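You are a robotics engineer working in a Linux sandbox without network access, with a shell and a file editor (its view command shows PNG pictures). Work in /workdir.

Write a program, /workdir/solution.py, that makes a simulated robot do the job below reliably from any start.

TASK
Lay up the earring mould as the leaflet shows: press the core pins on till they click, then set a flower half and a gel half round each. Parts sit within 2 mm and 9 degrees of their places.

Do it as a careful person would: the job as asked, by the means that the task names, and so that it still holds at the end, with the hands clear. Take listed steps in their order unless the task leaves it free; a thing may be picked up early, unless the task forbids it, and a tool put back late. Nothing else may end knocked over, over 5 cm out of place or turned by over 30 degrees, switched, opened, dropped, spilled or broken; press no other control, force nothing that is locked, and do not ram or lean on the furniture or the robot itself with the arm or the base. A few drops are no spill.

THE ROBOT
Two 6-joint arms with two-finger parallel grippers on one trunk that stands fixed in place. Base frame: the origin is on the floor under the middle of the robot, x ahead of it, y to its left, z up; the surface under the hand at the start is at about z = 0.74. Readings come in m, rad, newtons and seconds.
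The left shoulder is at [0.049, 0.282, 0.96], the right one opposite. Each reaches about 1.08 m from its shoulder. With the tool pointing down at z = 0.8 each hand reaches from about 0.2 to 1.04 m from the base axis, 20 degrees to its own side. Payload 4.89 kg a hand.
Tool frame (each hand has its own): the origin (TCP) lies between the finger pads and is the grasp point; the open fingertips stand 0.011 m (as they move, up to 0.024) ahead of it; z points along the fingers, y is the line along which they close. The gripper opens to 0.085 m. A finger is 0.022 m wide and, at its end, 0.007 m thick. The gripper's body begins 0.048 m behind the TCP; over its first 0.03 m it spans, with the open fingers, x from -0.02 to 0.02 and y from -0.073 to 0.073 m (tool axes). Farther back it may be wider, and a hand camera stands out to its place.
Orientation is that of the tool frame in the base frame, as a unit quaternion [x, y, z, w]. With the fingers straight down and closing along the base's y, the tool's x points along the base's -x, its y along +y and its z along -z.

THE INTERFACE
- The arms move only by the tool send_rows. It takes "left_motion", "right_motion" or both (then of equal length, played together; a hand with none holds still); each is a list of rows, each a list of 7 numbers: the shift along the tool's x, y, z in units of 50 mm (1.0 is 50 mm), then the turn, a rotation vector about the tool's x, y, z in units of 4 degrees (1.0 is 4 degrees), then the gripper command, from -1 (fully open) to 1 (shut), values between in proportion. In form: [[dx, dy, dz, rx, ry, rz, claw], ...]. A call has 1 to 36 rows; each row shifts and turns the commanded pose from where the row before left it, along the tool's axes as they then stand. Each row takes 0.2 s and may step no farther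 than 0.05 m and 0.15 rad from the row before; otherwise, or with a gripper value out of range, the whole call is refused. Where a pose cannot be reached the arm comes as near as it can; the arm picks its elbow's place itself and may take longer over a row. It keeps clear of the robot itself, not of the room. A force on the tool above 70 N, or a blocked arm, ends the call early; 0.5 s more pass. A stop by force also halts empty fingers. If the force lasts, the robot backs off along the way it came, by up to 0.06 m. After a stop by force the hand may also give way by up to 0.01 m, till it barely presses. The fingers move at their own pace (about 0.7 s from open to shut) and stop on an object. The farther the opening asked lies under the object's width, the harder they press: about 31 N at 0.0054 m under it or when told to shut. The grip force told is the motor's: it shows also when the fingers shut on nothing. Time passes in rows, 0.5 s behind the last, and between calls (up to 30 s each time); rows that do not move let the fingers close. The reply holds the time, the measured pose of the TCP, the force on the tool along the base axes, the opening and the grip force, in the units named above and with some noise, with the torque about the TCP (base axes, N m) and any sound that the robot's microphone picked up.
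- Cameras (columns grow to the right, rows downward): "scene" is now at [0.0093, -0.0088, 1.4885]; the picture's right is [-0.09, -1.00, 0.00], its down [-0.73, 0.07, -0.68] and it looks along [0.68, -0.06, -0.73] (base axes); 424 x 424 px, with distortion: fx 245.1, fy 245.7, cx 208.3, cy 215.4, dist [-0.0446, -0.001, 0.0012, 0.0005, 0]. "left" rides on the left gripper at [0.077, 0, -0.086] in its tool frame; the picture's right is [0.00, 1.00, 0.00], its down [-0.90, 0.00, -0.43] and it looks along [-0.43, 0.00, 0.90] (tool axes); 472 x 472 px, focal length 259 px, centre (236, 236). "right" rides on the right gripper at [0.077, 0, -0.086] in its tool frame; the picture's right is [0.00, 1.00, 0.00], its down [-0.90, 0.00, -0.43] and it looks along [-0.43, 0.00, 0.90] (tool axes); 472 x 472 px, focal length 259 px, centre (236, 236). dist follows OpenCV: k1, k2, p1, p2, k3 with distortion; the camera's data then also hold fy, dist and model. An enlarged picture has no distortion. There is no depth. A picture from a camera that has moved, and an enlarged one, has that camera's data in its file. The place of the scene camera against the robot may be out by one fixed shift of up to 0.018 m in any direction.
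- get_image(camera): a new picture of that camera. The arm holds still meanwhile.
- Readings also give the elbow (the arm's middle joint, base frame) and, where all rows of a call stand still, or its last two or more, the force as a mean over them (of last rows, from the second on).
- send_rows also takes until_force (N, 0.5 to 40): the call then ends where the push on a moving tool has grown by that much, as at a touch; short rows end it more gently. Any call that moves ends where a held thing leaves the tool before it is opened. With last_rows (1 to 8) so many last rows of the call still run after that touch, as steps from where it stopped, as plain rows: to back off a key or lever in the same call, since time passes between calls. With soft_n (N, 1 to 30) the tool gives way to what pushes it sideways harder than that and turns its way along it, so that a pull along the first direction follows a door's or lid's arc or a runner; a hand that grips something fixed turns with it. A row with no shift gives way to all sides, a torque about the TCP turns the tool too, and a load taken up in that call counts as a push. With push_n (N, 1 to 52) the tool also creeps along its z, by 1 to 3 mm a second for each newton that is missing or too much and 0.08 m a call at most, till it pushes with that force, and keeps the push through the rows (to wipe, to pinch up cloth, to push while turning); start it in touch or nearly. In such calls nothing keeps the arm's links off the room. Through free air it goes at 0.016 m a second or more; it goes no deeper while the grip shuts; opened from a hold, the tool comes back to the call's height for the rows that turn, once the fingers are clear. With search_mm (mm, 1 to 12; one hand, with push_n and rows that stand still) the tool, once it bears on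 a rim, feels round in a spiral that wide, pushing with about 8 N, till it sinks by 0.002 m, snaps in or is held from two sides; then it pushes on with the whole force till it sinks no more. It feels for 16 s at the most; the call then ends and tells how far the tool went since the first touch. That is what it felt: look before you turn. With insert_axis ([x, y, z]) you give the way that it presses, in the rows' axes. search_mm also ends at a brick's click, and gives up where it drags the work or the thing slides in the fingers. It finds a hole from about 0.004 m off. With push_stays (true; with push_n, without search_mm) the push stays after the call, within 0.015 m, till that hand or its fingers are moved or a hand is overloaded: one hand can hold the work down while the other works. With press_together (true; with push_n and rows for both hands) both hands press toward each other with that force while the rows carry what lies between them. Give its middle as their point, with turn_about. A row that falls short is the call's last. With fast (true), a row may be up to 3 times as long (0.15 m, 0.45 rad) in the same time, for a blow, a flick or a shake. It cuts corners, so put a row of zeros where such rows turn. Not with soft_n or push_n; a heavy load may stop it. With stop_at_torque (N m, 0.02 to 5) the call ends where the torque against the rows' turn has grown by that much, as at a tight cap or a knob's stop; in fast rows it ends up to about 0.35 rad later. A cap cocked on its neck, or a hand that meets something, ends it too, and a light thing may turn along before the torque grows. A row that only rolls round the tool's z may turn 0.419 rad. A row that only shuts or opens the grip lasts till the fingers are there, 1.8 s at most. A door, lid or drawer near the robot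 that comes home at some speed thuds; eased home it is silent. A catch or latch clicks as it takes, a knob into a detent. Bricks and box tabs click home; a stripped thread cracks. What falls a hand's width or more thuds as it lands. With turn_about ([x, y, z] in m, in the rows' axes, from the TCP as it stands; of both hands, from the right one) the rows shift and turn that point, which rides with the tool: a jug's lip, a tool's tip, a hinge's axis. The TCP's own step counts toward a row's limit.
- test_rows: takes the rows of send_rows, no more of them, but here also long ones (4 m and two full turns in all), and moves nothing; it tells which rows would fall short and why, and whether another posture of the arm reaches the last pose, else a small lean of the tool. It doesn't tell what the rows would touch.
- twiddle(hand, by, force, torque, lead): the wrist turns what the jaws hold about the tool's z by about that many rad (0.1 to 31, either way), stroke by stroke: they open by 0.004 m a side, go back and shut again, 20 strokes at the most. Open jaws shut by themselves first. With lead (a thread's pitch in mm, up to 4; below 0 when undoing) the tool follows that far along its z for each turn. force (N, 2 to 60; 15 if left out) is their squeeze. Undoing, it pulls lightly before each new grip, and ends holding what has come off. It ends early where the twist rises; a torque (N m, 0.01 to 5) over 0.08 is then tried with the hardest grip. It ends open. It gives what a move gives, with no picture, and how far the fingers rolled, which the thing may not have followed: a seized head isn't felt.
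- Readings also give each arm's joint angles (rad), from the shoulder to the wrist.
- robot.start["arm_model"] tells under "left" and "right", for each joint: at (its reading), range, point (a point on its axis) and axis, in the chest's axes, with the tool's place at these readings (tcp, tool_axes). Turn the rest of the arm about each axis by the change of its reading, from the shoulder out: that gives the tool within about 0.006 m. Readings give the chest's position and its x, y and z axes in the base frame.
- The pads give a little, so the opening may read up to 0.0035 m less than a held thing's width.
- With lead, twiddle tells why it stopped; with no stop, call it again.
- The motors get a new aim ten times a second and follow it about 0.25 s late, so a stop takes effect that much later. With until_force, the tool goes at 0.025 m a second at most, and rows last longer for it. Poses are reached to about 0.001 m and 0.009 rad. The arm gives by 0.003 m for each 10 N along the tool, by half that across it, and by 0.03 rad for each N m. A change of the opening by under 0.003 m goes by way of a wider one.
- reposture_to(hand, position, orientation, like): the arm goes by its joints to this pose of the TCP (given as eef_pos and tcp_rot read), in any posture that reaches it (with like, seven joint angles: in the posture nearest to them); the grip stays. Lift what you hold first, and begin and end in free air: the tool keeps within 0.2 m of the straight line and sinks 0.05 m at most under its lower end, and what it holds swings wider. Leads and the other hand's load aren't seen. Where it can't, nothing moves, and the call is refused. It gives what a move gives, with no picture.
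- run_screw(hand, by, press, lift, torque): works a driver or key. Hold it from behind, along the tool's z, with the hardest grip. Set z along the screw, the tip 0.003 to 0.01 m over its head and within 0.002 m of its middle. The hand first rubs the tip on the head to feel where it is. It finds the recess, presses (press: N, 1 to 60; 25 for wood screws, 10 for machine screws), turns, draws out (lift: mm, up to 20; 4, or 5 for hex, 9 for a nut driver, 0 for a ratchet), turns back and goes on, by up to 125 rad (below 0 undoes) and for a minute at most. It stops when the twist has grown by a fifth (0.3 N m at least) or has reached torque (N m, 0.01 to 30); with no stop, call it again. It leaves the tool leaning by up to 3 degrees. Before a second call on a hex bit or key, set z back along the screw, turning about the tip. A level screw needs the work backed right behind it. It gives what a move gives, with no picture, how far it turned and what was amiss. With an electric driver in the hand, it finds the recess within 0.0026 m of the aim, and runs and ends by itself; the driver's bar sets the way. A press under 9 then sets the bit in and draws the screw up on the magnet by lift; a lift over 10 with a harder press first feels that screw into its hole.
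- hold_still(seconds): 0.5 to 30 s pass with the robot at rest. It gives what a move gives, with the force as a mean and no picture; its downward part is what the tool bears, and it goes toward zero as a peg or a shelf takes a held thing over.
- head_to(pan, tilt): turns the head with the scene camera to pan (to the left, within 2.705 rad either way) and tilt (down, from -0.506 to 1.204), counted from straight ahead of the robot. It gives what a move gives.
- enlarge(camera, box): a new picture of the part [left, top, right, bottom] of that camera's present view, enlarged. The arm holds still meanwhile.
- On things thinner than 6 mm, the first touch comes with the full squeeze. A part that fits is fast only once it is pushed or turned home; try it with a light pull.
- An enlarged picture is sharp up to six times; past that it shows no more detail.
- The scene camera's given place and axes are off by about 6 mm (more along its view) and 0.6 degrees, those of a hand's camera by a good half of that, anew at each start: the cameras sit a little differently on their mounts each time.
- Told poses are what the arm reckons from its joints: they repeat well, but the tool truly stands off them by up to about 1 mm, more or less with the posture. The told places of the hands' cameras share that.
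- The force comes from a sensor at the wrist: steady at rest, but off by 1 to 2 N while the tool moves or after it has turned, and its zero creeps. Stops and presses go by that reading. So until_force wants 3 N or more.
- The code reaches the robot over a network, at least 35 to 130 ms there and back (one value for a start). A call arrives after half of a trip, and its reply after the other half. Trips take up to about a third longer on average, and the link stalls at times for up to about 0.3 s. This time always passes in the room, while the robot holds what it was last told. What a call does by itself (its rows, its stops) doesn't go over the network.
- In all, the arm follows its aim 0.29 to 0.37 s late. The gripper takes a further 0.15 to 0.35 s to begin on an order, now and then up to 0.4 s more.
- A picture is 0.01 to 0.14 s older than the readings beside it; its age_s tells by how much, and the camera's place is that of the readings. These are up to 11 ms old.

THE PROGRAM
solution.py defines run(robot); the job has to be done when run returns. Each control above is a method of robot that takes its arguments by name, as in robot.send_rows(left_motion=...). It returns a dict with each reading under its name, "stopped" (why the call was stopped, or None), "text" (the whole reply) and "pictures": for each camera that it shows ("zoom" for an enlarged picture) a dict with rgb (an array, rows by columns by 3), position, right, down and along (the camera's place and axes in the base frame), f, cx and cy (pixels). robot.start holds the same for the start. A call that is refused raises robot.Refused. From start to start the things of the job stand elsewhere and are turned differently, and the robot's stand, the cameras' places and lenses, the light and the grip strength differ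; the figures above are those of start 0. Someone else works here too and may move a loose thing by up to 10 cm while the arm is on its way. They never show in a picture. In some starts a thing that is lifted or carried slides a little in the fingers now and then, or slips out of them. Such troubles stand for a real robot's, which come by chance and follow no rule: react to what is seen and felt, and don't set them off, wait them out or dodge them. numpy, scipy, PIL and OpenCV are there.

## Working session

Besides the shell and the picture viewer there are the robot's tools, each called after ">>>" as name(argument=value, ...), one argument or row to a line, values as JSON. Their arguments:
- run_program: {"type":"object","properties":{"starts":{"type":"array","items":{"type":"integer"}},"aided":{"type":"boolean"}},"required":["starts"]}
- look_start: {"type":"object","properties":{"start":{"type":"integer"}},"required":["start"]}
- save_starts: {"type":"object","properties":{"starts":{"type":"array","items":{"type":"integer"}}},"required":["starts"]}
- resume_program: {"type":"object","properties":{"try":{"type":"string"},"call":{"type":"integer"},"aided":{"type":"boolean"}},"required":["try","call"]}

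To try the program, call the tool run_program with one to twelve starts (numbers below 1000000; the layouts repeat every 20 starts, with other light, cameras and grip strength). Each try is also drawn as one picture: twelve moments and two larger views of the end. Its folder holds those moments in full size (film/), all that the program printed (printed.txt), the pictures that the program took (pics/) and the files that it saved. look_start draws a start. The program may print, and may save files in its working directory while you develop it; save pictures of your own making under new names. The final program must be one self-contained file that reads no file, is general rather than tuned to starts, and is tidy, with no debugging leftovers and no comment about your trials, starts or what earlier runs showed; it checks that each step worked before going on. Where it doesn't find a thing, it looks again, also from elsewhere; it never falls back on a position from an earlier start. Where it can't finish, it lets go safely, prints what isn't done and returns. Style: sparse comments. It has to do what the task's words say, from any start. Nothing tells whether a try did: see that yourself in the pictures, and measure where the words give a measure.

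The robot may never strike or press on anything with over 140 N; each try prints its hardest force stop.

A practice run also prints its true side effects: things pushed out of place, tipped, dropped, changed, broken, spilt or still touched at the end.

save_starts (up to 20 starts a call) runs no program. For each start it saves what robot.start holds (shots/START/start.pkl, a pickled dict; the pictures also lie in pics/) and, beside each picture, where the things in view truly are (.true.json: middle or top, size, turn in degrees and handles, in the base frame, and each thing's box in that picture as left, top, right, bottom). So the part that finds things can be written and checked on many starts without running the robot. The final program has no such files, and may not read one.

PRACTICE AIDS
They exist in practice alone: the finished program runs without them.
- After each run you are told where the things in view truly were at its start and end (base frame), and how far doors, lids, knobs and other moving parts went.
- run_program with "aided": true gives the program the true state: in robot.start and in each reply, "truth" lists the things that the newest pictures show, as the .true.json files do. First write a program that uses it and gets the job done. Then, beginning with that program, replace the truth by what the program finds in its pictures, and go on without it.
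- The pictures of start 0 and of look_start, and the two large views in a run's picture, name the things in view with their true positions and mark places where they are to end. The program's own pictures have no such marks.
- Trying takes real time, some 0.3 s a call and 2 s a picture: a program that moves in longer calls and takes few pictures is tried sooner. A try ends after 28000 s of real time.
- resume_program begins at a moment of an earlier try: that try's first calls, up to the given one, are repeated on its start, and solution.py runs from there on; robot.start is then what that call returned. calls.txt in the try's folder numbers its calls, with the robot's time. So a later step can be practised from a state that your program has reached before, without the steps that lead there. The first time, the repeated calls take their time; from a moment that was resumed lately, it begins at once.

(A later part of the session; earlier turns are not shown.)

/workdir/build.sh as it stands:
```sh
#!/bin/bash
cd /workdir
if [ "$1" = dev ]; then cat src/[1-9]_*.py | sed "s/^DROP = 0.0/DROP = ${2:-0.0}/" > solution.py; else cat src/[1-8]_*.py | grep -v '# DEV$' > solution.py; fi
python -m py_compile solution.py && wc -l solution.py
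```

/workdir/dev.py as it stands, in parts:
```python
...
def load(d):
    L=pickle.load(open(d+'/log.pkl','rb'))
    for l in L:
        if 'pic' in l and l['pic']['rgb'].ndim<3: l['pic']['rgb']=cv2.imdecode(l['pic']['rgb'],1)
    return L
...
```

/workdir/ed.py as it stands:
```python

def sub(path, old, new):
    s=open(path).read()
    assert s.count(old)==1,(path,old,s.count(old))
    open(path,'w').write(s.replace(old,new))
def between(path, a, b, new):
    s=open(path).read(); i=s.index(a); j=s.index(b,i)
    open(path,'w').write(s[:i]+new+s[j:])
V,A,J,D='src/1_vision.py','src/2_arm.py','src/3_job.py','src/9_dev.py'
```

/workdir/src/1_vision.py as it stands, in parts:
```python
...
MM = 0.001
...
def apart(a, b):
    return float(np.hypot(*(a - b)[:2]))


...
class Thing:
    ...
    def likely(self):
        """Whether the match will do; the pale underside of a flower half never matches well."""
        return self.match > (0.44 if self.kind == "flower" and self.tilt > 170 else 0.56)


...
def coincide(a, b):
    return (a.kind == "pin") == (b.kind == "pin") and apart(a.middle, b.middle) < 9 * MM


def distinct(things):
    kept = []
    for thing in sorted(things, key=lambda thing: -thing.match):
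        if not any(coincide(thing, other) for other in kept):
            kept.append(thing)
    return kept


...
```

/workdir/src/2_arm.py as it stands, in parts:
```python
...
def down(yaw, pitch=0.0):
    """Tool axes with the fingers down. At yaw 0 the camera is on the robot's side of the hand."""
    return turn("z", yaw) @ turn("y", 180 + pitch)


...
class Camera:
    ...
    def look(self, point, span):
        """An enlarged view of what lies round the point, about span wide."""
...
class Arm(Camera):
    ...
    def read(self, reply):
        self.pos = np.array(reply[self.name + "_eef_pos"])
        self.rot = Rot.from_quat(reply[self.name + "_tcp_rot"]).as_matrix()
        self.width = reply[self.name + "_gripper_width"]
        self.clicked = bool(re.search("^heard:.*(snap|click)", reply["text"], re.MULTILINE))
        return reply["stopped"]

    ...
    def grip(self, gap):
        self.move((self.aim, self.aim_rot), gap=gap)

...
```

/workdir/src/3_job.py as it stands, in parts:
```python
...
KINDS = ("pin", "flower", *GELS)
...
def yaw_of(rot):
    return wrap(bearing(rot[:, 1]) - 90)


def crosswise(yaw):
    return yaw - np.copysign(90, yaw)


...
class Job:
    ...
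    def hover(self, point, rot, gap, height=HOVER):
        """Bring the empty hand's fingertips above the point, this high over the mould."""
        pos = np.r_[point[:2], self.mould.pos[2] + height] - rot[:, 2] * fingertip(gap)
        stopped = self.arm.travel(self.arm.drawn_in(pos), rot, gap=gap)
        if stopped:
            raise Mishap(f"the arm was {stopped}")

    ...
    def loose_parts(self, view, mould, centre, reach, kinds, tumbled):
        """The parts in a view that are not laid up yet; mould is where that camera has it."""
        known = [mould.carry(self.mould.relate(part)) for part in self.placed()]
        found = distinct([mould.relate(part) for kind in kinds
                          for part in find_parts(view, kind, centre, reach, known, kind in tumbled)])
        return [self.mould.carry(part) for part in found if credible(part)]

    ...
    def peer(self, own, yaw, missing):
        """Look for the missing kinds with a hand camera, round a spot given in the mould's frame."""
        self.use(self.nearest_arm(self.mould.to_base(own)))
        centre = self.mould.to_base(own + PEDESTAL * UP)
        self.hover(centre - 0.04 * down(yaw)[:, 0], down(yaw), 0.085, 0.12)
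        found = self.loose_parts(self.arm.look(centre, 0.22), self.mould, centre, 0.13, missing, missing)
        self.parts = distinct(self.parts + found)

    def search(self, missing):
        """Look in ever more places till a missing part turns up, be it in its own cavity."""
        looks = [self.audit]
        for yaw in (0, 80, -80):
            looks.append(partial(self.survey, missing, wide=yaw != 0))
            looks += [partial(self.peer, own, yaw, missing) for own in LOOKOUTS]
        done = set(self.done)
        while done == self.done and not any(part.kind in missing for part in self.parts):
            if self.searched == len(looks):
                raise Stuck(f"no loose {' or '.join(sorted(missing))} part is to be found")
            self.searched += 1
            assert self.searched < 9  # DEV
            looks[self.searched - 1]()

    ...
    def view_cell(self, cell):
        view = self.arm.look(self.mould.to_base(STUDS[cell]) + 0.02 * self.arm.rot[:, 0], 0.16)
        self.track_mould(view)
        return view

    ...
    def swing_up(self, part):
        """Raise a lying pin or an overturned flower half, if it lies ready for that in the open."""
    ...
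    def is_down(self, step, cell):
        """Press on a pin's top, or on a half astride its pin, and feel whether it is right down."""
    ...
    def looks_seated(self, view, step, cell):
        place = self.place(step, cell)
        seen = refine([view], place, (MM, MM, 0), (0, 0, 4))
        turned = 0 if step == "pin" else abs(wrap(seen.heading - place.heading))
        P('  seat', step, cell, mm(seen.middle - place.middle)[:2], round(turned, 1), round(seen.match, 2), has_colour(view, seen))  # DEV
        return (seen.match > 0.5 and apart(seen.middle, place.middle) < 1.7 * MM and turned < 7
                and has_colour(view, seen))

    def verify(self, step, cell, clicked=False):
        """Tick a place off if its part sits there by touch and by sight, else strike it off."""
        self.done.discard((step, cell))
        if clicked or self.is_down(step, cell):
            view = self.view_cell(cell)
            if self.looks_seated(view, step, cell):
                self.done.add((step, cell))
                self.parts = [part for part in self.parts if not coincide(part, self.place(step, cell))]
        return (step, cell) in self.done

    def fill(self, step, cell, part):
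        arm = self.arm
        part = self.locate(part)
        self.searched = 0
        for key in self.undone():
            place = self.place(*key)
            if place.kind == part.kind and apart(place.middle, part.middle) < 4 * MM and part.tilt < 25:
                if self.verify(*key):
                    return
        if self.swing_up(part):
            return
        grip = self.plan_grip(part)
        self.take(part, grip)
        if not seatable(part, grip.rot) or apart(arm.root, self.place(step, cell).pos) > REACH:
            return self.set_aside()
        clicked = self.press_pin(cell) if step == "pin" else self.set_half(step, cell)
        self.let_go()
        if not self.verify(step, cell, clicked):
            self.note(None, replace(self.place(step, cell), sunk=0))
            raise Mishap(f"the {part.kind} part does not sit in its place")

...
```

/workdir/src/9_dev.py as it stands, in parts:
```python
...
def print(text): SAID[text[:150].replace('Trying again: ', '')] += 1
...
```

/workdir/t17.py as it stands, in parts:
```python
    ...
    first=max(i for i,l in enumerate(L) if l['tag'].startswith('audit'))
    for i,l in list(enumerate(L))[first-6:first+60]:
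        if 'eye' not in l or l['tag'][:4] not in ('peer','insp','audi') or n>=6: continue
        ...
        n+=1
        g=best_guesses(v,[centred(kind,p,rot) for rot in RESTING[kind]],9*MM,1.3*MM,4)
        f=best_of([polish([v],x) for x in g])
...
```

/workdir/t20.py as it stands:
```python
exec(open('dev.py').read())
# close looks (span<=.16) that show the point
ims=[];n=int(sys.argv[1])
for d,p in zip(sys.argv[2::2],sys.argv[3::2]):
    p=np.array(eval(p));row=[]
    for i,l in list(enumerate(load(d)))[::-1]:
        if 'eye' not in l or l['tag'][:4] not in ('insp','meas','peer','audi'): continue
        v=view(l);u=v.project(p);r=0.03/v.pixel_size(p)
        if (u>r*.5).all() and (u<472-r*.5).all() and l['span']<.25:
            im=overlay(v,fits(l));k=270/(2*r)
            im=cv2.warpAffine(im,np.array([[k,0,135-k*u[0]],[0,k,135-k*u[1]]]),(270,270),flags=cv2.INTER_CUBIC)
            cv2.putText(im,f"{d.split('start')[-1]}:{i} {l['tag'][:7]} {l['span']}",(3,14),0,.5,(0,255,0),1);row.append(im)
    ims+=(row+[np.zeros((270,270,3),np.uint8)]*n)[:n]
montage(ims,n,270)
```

View /workdir/m.png

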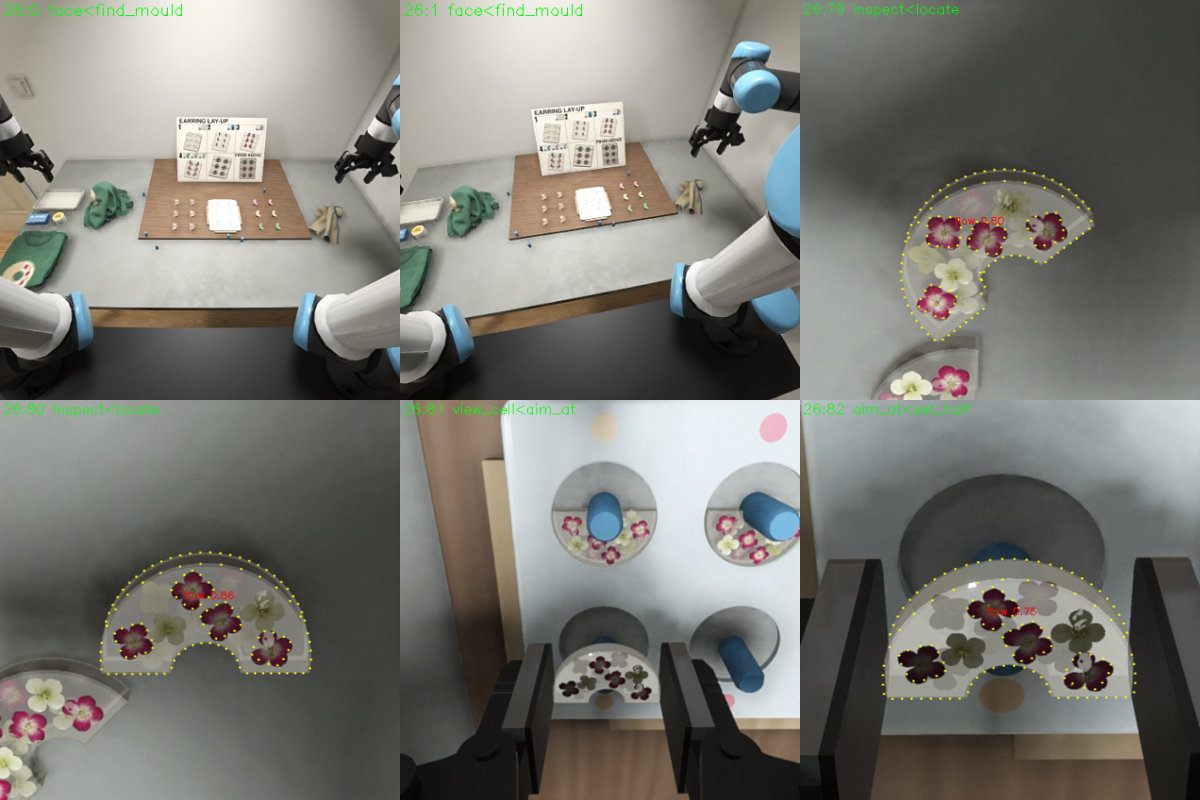

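```bash
cd /workdir; python - <<'E'
exec(open('ed.py').read())
sub(V,'self.tilt > 170 else 0.56','self.tilt > 155 else 0.56')
between(J,'    def verify','    def fill','''    def verify(self, step, cell, clicked=False):
        """Tick a place off if its part sits there by touch and by sight, else strike it off."""
        place = self.place(step, cell)
        self.done.discard((step, cell))
        if not clicked and not self.is_down(step, cell):
            return False
        if not self.looks_seated(self.view_cell(cell), step, cell):
            self.hover(place.pos, down(crosswise(yaw_of(self.arm.rot))), 50 * MM)
            if not self.looks_seated(self.view_cell(cell), step, cell):
                return False
        self.done.add((step, cell))
        self.parts = [part for part in self.parts if not coincide(part, place)]
        return True

''')
sub(J,'''        if self.swing_up(part):
            return
''','''        if any(apart(grip.tips, part.middle) < 0.03 for grip in self.failed):
            view = arm.look(part.middle, 0.16)
            self.enlist(self.loose_parts(view, self.mould, part.middle, 0.07, KINDS, ()))
        if self.swing_up(part):
            return
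''')
sub(J,'''        found = self.loose_parts(self.arm.look(centre, 0.22), self.mould, centre, 0.13, missing, missing)
        self.parts = distinct(self.parts + found)
''','''        self.enlist(self.loose_parts(self.arm.look(centre, 0.22), self.mould, centre, 0.13, missing, missing))

    def enlist(self, found):
        self.parts += [new for new in found if not any(coincide(new, part) for part in self.parts)]
''')
sub(J,'assert self.searched < 9','assert self.searched < 24')
E
./build.sh dev 0.4
```

```text
1410 solution.py
```

>>> run_program(
  starts=[21,28,30,32,33,34],
  aided=true,
)

```text
start 21: the program ran to its end; ended at 1383 s after 836 calls; force stops 0; side effects: none; picture: runs/023_start21/film.png
truly, at the start (base frame, m): flower half middle [0.645, 0.13, 0.763], turned -90.0 degrees; beige gel half middle [0.713, -0.222, 0.763], turned -90.0 degrees; flower half middle [0.645, 0.06, 0.763], turned -90.0 degrees; beige gel half middle [0.713, -0.292, 0.763], turned -90.0 degrees; flower half middle [0.713, 0.13, 0.763], turned -90.0 degrees; pink gel half middle [0.781, -0.222, 0.763], turned -90.0 degrees; flower half middle [0.713, 0.06, 0.763], turned -90.0 degrees; pink gel half middle [0.781, -0.292, 0.763], turned -90.0 degrees; flower half middle [0.781, 0.13, 0.763], turned -90.0 degrees; green gel half middle [0.645, -0.222, 0.763], turned -90.0 degrees; flower half middle [0.781, 0.06, 0.763], turned -90.0 degrees; green gel half middle [0.645, -0.292, 0.763], turned -90.0 degrees; core pin middle [0.864, 0.049, 0.763], turned -80.0 degrees; core pin middle [0.605, -0.406, 0.763], turned -59.0 degrees; core pin middle [0.874, 0.164, 0.763], turned 124.0 degrees; core pin middle [0.587, 0.076, 0.751], turned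 75.0 degrees
truly, at the end (base frame, m): flower half middle [0.658, -0.057, 0.762], turned -91.0 degrees; beige gel half middle [0.658, -0.038, 0.762], turned -91.0 degrees; flower half middle [0.71, -0.093, 0.762], turned 91.0 degrees; beige gel half middle [0.658, -0.111, 0.762], turned 91.0 degrees; flower half middle [0.71, -0.057, 0.762], turned -89.0 degrees; pink gel half middle [0.71, -0.039, 0.762], turned -88.0 degrees; flower half middle [0.762, -0.093, 0.762], turned 91.0 degrees; pink gel half middle [0.71, -0.111, 0.762], turned 91.0 degrees; flower half middle [0.762, -0.056, 0.762], turned -91.0 degrees; green gel half middle [0.762, -0.039, 0.762], turned -91.0 degrees; flower half middle [0.658, -0.093, 0.762], turned 89.0 degrees; green gel half middle [0.762, -0.111, 0.762], turned 90.0 degrees; core pin middle [0.762, -0.046, 0.771], turned -80.0 degrees; core pin middle [0.658, -0.103, 0.771], turned -59.0 degrees; core pin middle [0.71, -0.046, 0.771], turned 125.0 degrees; core pin middle [0.762, -0.103, 0.771], turned -57.0 degrees
{'the flower part slipped out of the fingers.': 3, 'the green part slipped out of the fingers.': 4, 'the green part is not where it was.': 1, 'The mould is laid up.': 1}

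start 28: the program ran to its end; ended at 946 s after 633 calls; force stops 0; side effects: none; picture: runs/023_start28/film.png
truly, at the start (base frame, m): flower half middle [0.495, 0.03, 0.763], turned -90.0 degrees; beige gel half middle [0.563, -0.322, 0.763], turned -90.0 degrees; flower half middle [0.495, -0.04, 0.763], turned -90.0 degrees; beige gel half middle [0.563, -0.392, 0.763], turned -90.0 degrees; flower half middle [0.563, 0.03, 0.763], turned -90.0 degrees; pink gel half middle [0.631, -0.322, 0.763], turned -90.0 degrees; flower half middle [0.563, -0.04, 0.763], turned -90.0 degrees; pink gel half middle [0.631, -0.392, 0.763], turned -90.0 degrees; flower half middle [0.631, 0.03, 0.763], turned -90.0 degrees; green gel half middle [0.495, -0.322, 0.763], turned -90.0 degrees; flower half middle [0.631, -0.04, 0.763], turned -90.0 degrees; green gel half middle [0.495, -0.392, 0.763], turned -90.0 degrees; core pin middle [0.729, 0.078, 0.763], turned 129.0 degrees; core pin middle [0.615, -0.365, 0.763], turned -102.0 degrees; core pin middle [0.398, -0.376, 0.751], turned 173.0 degrees; core pin middle [0.534, 0.111, 0.763], turned -126.0 degrees
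truly, at the end (base frame, m): flower half middle [0.508, -0.157, 0.762], turned -91.0 degrees; beige gel half middle [0.508, -0.139, 0.762], turned -92.0 degrees; flower half middle [0.508, -0.194, 0.762], turned 90.0 degrees; beige gel half middle [0.508, -0.212, 0.762], turned 89.0 degrees; flower half middle [0.56, -0.157, 0.762], turned -90.0 degrees; pink gel half middle [0.56, -0.139, 0.762], turned -91.0 degrees; flower half middle [0.56, -0.194, 0.762], turned 91.0 degrees; pink gel half middle [0.56, -0.211, 0.762], turned 91.0 degrees; flower half middle [0.612, -0.157, 0.762], turned -91.0 degrees; green gel half middle [0.612, -0.14, 0.762], turned -91.0 degrees; flower half middle [0.612, -0.194, 0.762], turned 90.0 degrees; green gel half middle [0.612, -0.212, 0.762], turned 91.0 degrees; core pin middle [0.612, -0.147, 0.771], turned 128.0 degrees; core pin middle [0.612, -0.204, 0.771], turned -118.0 degrees; core pin middle [0.508, -0.147, 0.771], turned -131.0 degrees; core pin middle [0.56, -0.204, 0.771], turned 172.0 degrees
{'the pin part slipped out of the fingers.': 1, 'the flower part slipped out of the fingers.': 2, 'the green part slipped out of the fingers.': 2, 'the green part is not where it was.': 1, 'the pink part slipped out of the fingers.': 1, 'the beige part slipped out of the fingers.': 1, 'The mould is laid up.': 1}

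start 30: the program ran to its end; ended at 1411 s after 577 calls; force stops 0; side effects: none; picture: runs/023_start30/film.png
truly, at the start (base frame, m): flower half middle [0.495, -0.02, 0.763], turned -90.0 degrees; beige gel half middle [0.563, -0.372, 0.763], turned -90.0 degrees; flower half middle [0.495, -0.09, 0.763], turned -90.0 degrees; beige gel half middle [0.563, -0.442, 0.763], turned -90.0 degrees; flower half middle [0.563, -0.02, 0.763], turned -90.0 degrees; pink gel half middle [0.631, -0.372, 0.763], turned -90.0 degrees; flower half middle [0.563, -0.09, 0.763], turned -90.0 degrees; pink gel half middle [0.631, -0.442, 0.763], turned -90.0 degrees; flower half middle [0.631, -0.02, 0.763], turned -90.0 degrees; green gel half middle [0.495, -0.372, 0.763], turned -90.0 degrees; flower half middle [0.631, -0.09, 0.763], turned -90.0 degrees; green gel half middle [0.495, -0.442, 0.763], turned -90.0 degrees; core pin middle [0.534, 0.019, 0.763], turned 55.0 degrees; core pin middle [0.7, -0.395, 0.763], turned 97.0 degrees; core pin middle [0.584, 0.034, 0.763], turned 16.0 degrees; core pin middle [0.646, -0.615, 0.751], turned -21.0 degrees
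truly, at the end (base frame, m): flower half middle [0.508, -0.206, 0.762], turned -91.0 degrees; beige gel half middle [0.563, -0.372, 0.763], turned -90.0 degrees; flower half middle [0.508, -0.243, 0.762], turned 89.0 degrees; beige gel half middle [0.563, -0.442, 0.763], turned -90.0 degrees; flower half middle [0.56, -0.206, 0.762], turned -90.0 degrees; flower half middle [0.54, -0.264, 0.766], turned -31.0 degrees; flower half middle [0.612, -0.207, 0.762], turned -91.0 degrees; green gel half middle [0.495, -0.372, 0.763], turned -90.0 degrees; flower half middle [0.612, -0.243, 0.762], turned 90.0 degrees; green gel half middle [0.495, -0.442, 0.763], turned -90.0 degrees; core pin middle [0.508, -0.196, 0.771], turned 55.0 degrees; core pin middle [0.56, -0.196, 0.771], turned 15.0 degrees; core pin middle [0.612, -0.253, 0.771], turned 69.0 degrees; core pin middle [0.56, -0.253, 0.771], turned 43.0 degrees; earring mould middle [0.56, -0.224, 0.758], turned -90.0 degrees; cream middle [0.537, 0.48, 0.757], turned -90.0 degrees
(step, cell).kind for cell in cells})
           ~~~~~~~~~~~^^^^^^^^^^^^^^^^^^^^^^^^^^^^^^^^^^^^^^^^^^^^^^^^^
  File "solution.py", line 1374, in wrapped
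    res = fn(*a, **k)
  File "solution.py", line 846, in search
    assert self.searched < 24  # DEV
           ^^^^^^^^^^^^^^^^^^
AssertionError

{'the flower part slipped out of the fingers.': 6, 'the fingers did not close on the flower part.': 1, 'the flower part is not where it was.': 2}

start 32: the program ran to its end; ended at 1060 s after 551 calls; force stops 0; side effects: none; picture: runs/023_start32/film.png
truly, at the start (base frame, m): flower half middle [0.545, 0.08, 0.763], turned -90.0 degrees; beige gel half middle [0.613, -0.272, 0.763], turned -90.0 degrees; flower half middle [0.545, 0.01, 0.763], turned -90.0 degrees; beige gel half middle [0.613, -0.342, 0.763], turned -90.0 degrees; flower half middle [0.613, 0.08, 0.763], turned -90.0 degrees; pink gel half middle [0.681, -0.272, 0.763], turned -90.0 degrees; flower half middle [0.613, 0.01, 0.763], turned -90.0 degrees; pink gel half middle [0.681, -0.342, 0.763], turned -90.0 degrees; flower half middle [0.681, 0.08, 0.763], turned -90.0 degrees; green gel half middle [0.545, -0.272, 0.763], turned -90.0 degrees; flower half middle [0.681, 0.01, 0.763], turned -90.0 degrees; green gel half middle [0.545, -0.342, 0.763], turned -90.0 degrees; core pin middle [0.778, -0.044, 0.763], turned 134.0 degrees; core pin middle [0.64, -0.437, 0.763], turned -62.0 degrees; core pin middle [0.554, 0.263, 0.751], turned 0.0 degrees; core pin middle [0.498, -0.441, 0.763], turned -58.0 degrees
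truly, at the end (base frame, m): beige gel half middle [0.613, -0.272, 0.763], turned -90.0 degrees; beige gel half middle [0.613, -0.342, 0.763], turned -90.0 degrees; flower half middle [0.61, -0.107, 0.762], turned -89.0 degrees; flower half middle [0.661, -0.107, 0.762], turned -91.0 degrees; green gel half middle [0.545, -0.272, 0.763], turned -90.0 degrees; flower half middle [0.558, -0.107, 0.762], turned -89.0 degrees; green gel half middle [0.545, -0.342, 0.763], turned -90.0 degrees; core pin middle [0.661, -0.154, 0.771], turned 133.0 degrees; core pin middle [0.558, -0.097, 0.771], turned -91.0 degrees; core pin middle [0.662, -0.097, 0.771], turned -12.0 degrees; core pin middle [0.609, -0.154, 0.771], turned -72.0 degrees; earring mould middle [0.61, -0.125, 0.758], turned -90.0 degrees; folded green t-shirt middle [0.4, 0.607, 0.771], turned -89.0 degrees; cream middle [0.587, 0.58, 0.757], turned -90.0 degrees; green t-shirt middle [0.659, 0.391, 0.775], its own corners (two of the hem, then the upper outer ends) [[0.579, 0.396, 0.742], [0.656, 0.414, 0.742], [0.677, 0.291, 0.741], [0.599, 0.463, 0.743]], the middle of its top edge [0.752, 0.338, 0.742], 18% lying open; folded green t-shirt middle [0.408, 0.612, 0.75], turned -91.0 degrees
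(step, cell).kind for cell in cells})
           ~~~~~~~~~~~^^^^^^^^^^^^^^^^^^^^^^^^^^^^^^^^^^^^^^^^^^^^^^^^^
  File "solution.py", line 1374, in wrapped
    res = fn(*a, **k)
  File "solution.py", line 846, in search
    assert self.searched < 24  # DEV
           ^^^^^^^^^^^^^^^^^^
AssertionError

{'the flower part slipped out of the fingers.': 3, 'the flower part is not where it was.': 2}

start 33: the program ran to its end; ended at 2061 s after 1449 calls; force stops 0; side effects: none; picture: runs/023_start33/film.png
truly, at the start (base frame, m): flower half middle [0.595, 0.03, 0.763], turned -90.0 degrees; beige gel half middle [0.663, -0.322, 0.763], turned -90.0 degrees; flower half middle [0.595, -0.04, 0.763], turned -90.0 degrees; beige gel half middle [0.663, -0.392, 0.763], turned -90.0 degrees; flower half middle [0.663, 0.03, 0.763], turned -90.0 degrees; pink gel half middle [0.731, -0.322, 0.763], turned -90.0 degrees; flower half middle [0.663, -0.04, 0.763], turned -90.0 degrees; pink gel half middle [0.731, -0.392, 0.763], turned -90.0 degrees; flower half middle [0.731, 0.03, 0.763], turned -90.0 degrees; green gel half middle [0.595, -0.322, 0.763], turned -90.0 degrees; flower half middle [0.731, -0.04, 0.763], turned -90.0 degrees; green gel half middle [0.595, -0.392, 0.763], turned -90.0 degrees; core pin middle [0.629, 0.064, 0.763], turned 36.0 degrees; core pin middle [0.804, -0.137, 0.763], turned -117.0 degrees; core pin middle [0.53, -0.422, 0.745], turned 90.0 degrees; core pin middle [0.561, -0.003, 0.763], turned 7.0 degrees
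truly, at the end (base frame, m): flower half middle [0.608, -0.156, 0.762], turned -89.0 degrees; beige gel half middle [0.663, -0.322, 0.763], turned -90.0 degrees; flower half middle [0.608, -0.193, 0.762], turned 89.0 degrees; beige gel half middle [0.663, -0.392, 0.763], turned -90.0 degrees; flower half middle [0.66, -0.156, 0.762], turned -92.0 degrees; pink gel half middle [0.731, -0.322, 0.763], turned -90.0 degrees; flower half middle [0.66, -0.193, 0.762], turned 89.0 degrees; flower half middle [0.712, -0.156, 0.762], turned -90.0 degrees; green gel half middle [0.45, -0.023, 0.743], turned -86.0 degrees; flower half middle [0.712, -0.192, 0.762], turned 90.0 degrees; green gel half middle [0.712, -0.211, 0.762], turned 90.0 degrees; core pin middle [0.608, -0.146, 0.771], turned 36.0 degrees; core pin middle [0.712, -0.203, 0.771], turned -105.0 degrees; core pin middle [0.712, -0.146, 0.771], turned -118.0 degrees; core pin middle [0.608, -0.203, 0.771], turned -10.0 degrees; core pin middle [0.66, -0.146, 0.771], turned 17.0 degrees
{'the pin part slipped out of the fingers.': 1, 'the flower part slipped out of the fingers.': 1, 'the green part slipped out of the fingers.': 1, 'the fingers did not close on the green part.': 5, 'Stopped: too many tries went wrong. Not done, by cavity: gel 1, gel 2, gel 3, gel 4, gel 5.': 1}

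start 34: the program ran to its end; ended at 1004 s after 643 calls; force stops 0; side effects: none; picture: runs/023_start34/film.png
truly, at the start (base frame, m): flower half middle [0.545, 0.13, 0.763], turned -90.0 degrees; beige gel half middle [0.613, -0.222, 0.763], turned -90.0 degrees; flower half middle [0.545, 0.06, 0.763], turned -90.0 degrees; beige gel half middle [0.613, -0.292, 0.763], turned -90.0 degrees; flower half middle [0.613, 0.13, 0.763], turned -90.0 degrees; pink gel half middle [0.681, -0.222, 0.763], turned -90.0 degrees; flower half middle [0.613, 0.06, 0.763], turned -90.0 degrees; pink gel half middle [0.681, -0.292, 0.763], turned -90.0 degrees; flower half middle [0.681, 0.13, 0.763], turned -90.0 degrees; green gel half middle [0.545, -0.222, 0.763], turned -90.0 degrees; flower half middle [0.681, 0.06, 0.763], turned -90.0 degrees; green gel half middle [0.545, -0.292, 0.763], turned -90.0 degrees; core pin middle [0.499, 0.256, 0.763], turned 150.0 degrees; core pin middle [0.647, -0.319, 0.763], turned 29.0 degrees; core pin middle [0.502, 0.094, 0.763], turned 123.0 degrees; core pin middle [0.721, -0.149, 0.763], turned -153.0 degrees
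truly, at the end (base frame, m): flower half middle [0.558, -0.056, 0.762], turned -90.0 degrees; beige gel half middle [0.558, -0.038, 0.762], turned -90.0 degrees; flower half middle [0.558, -0.093, 0.762], turned 90.0 degrees; beige gel half middle [0.558, -0.111, 0.762], turned 91.0 degrees; flower half middle [0.61, -0.056, 0.762], turned -90.0 degrees; pink gel half middle [0.61, -0.038, 0.762], turned -90.0 degrees; flower half middle [0.61, -0.093, 0.762], turned 90.0 degrees; pink gel half middle [0.61, -0.111, 0.762], turned 91.0 degrees; flower half middle [0.662, -0.056, 0.762], turned -91.0 degrees; green gel half middle [0.662, -0.038, 0.762], turned -90.0 degrees; flower half middle [0.661, -0.093, 0.762], turned 90.0 degrees; green gel half middle [0.662, -0.111, 0.762], turned 89.0 degrees; core pin middle [0.61, -0.046, 0.771], turned 150.0 degrees; core pin middle [0.662, -0.103, 0.771], turned 33.0 degrees; core pin middle [0.558, -0.103, 0.771], turned 123.0 degrees; core pin middle [0.61, -0.103, 0.771], turned -151.0 degrees
{'the flower part slipped out of the fingers.': 1, 'the flower part is not where it was.': 1, 'the green part slipped out of the fingers.': 1, 'the beige part slipped out of the fingers.': 4, 'The mould is laid up.': 1}
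```

```bash
cd /workdir; grep -E "^(< locate|MISHAP|  grip)" runs/023_start33/out.txt | grep -A30 -m1 "green part slipped" | cut -c1-75; python - <<'E'
exec(open('dev.py').read())
L=load('runs/023_start32');S=set()
for l in L[-40:]:
    for t in l['truth'] or []:
        if 'flower' in str(t)[:60]: S.add(str({k:v for k,v in t.items() if 'box' not in k})[:150])
print(*S,sep='\n')
E
python t20.py 5 runs/023_start30 .54,-.264,.766 runs/023_start33 .45,-.023,.743
```

```text
MISHAP the green part slipped out of the fingers
< locate green@[694.8, -160.5, 771.9] h-178.1 t90.0 m0.82
  grip [692.2, -160.5, 767.1] 2 [5.1, 9.1] 0.5
< locate green@[449.2, -26.8, 748.6] h-176.3 t90.0 m0.76
  grip [449.3, -26.8, 743.8] 4 [5.1, 15.1] -0.3
< locate green@[449.6, -28.5, 748.6] h118.4 t86.5 m0.77
  grip [449.8, -28.7, 744.0] -87 [33.6, 44.7] 2.8
MISHAP the fingers did not close on the green part
< locate green@[450.0, -28.3, 747.8] h114.1 t86.4 m0.77
  grip [449.8, -19.6, 743.1] -87 [33.2, 44.7] 3.6
MISHAP the fingers did not close on the green part
< locate green@[449.8, -28.3, 747.9] h111.6 t86.5 m0.79
  grip [450.3, -37.6, 743.3] -88 [33.6, 44.7] 4.4
MISHAP the fingers did not close on the green part
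< locate green@[450.0, -28.4, 747.7] h115.9 t86.7 m0.76
  grip [450.2, -28.7, 743.1] -89 [33.6, 44.7] 6.8
MISHAP the fingers did not close on the green part
< locate green@[449.7, -28.1, 747.8] h107.2 t86.3 m0.78
  grip [449.7, -19.4, 743.1] -89 [33.2, 44.7] 7.5
MISHAP the fingers did not close on the green part
< locate green@[449.9, -28.2, 747.5] h108.4 t86.4 m0.80
  grip [450.2, -37.5, 742.8] -89 [33.6, 44.7] 8.4
< locate green@[448.7, -21.5, 742.6] h91.5 t0.0 m0.98
  grip [463.1, -31.3, 740.7] -59 [10.8, 21.1] 2.2
< locate green@[448.3, -24.2, 742.6] h91.8 t0.0 m0.97
  grip [462.8, -33.9, 740.7] -58 [10.8, 21.1] 2.2
< locate green@[449.1, -23.4, 742.6] h91.7 t0.0 m0.97
  grip [463.5, -33.2, 740.7] -58 [10.8, 21.1] 2.2
< locate green@[448.6, -23.2, 742.6] h91.0 t0.0 m0.97
  grip [462.9, -33.1, 740.7] -59 [10.8, 21.1] 2.2
< locate green@[449.2, -23.7, 742.6] h91.3 t0.0 m0.97
{'name': 'flower half', 'centre': [0.558, -0.107, 0.762], 'size': [0.02, 0.035, 0.006], 'yaw': -89.0, 'tilt': 0, 'foot_top_z': [0.759, 0.765]}
{'name': 'flower half', 'centre': [0.557, -0.144, 0.762], 'size': [0.02, 0.035, 0.006], 'yaw': 90.0, 'tilt': 0, 'foot_top_z': [0.759, 0.765]}
{'name': 'flower half', 'centre': [0.608, -0.088, 0.77], 'size': [0.02, 0.035, 0.006], 'yaw': 79.0, 'tilt': 71, 'foot_top_z': [0.756, 0.784]}
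{'name': 'flower half', 'centre': [0.661, -0.107, 0.762], 'size': [0.02, 0.035, 0.006], 'yaw': -91.0, 'tilt': 0, 'foot_top_z': [0.759, 0.765]}
{'name': 'flower half', 'centre': [0.609, -0.144, 0.762], 'size': [0.02, 0.035, 0.006], 'yaw': 91.0, 'tilt': 0, 'foot_top_z': [0.759, 0.765]}
{'name': 'flower half', 'centre': [0.61, -0.107, 0.762], 'size': [0.02, 0.035, 0.006], 'yaw': -89.0, 'tilt': 0, 'foot_top_z': [0.759, 0.765]}
```

View /workdir/m.png

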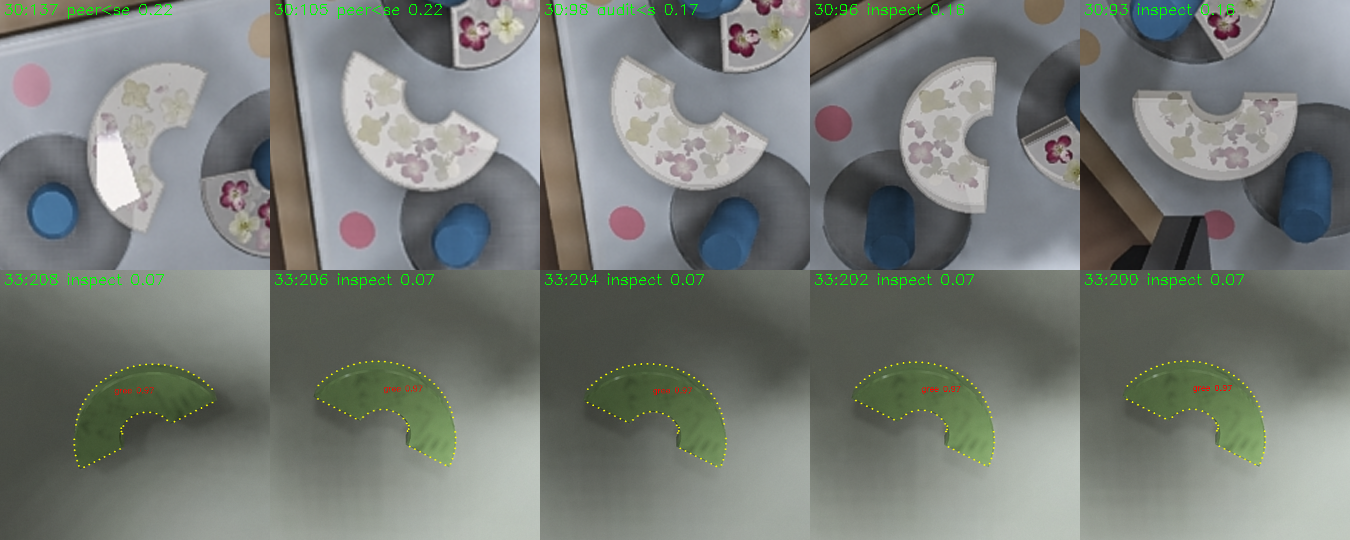

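```bash
cd /workdir; grep -B3 -m2 "MISHAP the fingers did not" runs/023_start33/out.txt | cut -c1-130; sed -i 's/g=best_guesses(v,\[centred(kind,p,rot) for rot in RESTING\[kind\]\],9\*MM,1.3\*MM,4)/g=best_guesses(v,[centred(kind,p,rot) for rot in RESTING[kind]],9*MM,1.3*MM,4)+best_guesses(v,[x for x in (centred(kind,p,rot) for rot in TUMBLED[kind]) if not edge_on(v,x)],9*MM,1.3*MM,10)/; s/first-6:first+60/first-12:first+60/' t17.py; timeout 500 python t17.py runs/023_start30 .54,-.264,.766 runs/023_start32 .608,-.088,.77
```

```text
  #546 t832.0 r take<fill [449.9, -28.2, 767.5] [-86.7, -0.2, -0.0] F [-0.2, 0.1, 0.2] w 44.8 0.1 {'until_force': 5} 
  #547 t835.1 r grip<take [450.3, -28.3, 768.0] [-86.7, -0.1, 0.1] F [0.4, -0.6, 4.6] w 30.1 2.9  
  #548 t836.9 r grip<take [450.2, -28.3, 768.0] [-86.7, -0.2, -0.0] F [-0.1, 0.1, 0.1] w 44.4 0.0  
MISHAP the fingers did not close on the green part
--
  #558 t857.3 r take<fill [449.8, -19.8, 767.5] [-87.2, -0.0, 0.2] F [0.0, -0.2, -0.2] w 44.4 0.1 {'until_force': 5} 
  #559 t858.6 r grip<take [449.8, -19.6, 769.0] [-87.2, -0.0, 0.2] F [0.0, -0.2, 3.1] w 29.0 1.5  
  #560 t860.0 r grip<take [449.6, -19.5, 767.7] [-87.2, -0.0, 0.2] F [0.3, -0.1, -0.5] w 45.1 0.1  
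MISHAP the fingers did not close on the green part
start30 93 inspect 0.16 flower@[541.0, -264.2, 764.2] h-30.9 t180.0 m0.62 mot 0.027 [0.01 0.01]
start30 94 inspect 0.3 flower@[540.6, -263.8, 765.3] h-31.1 t180.0 m0.63 mot 0.021 [-0.    0.03]
start30 96 inspect 0.16 flower@[540.3, -263.4, 764.7] h-31.6 t180.0 m0.71 mot 0.031 [0.01 0.02]
start30 97 inspect 0.3 flower@[540.2, -263.5, 764.9] h-31.6 t180.0 m0.71 mot 0.020 [-0.01  0.05]
start30 98 audit<s 0.17 flower@[540.8, -263.5, 764.8] h-31.0 t165.1 m0.68 mot 0.032 [0.02 0.01]
start30 105 peer<se 0.22 flower@[540.6, -263.4, 763.3] h-31.0 t180.0 m0.74 mot 0.030 [0.02 0.09]
start32 90 audit<s 0.17 flower@[607.9, -87.0, 769.9] h82.6 t69.5 m0.58 mot 0.024 [0.1  0.42]
start32 97 peer<se 0.22 flower@[608.0, -87.1, 769.9] h80.3 t68.8 m0.55 mot 0.019 [0.1  0.46]
start32 125 peer<se 0.22 flower@[614.1, -96.6, 769.2] h-165.4 t90.0 m0.41 mot 0.033 [0.09 0.48]
```

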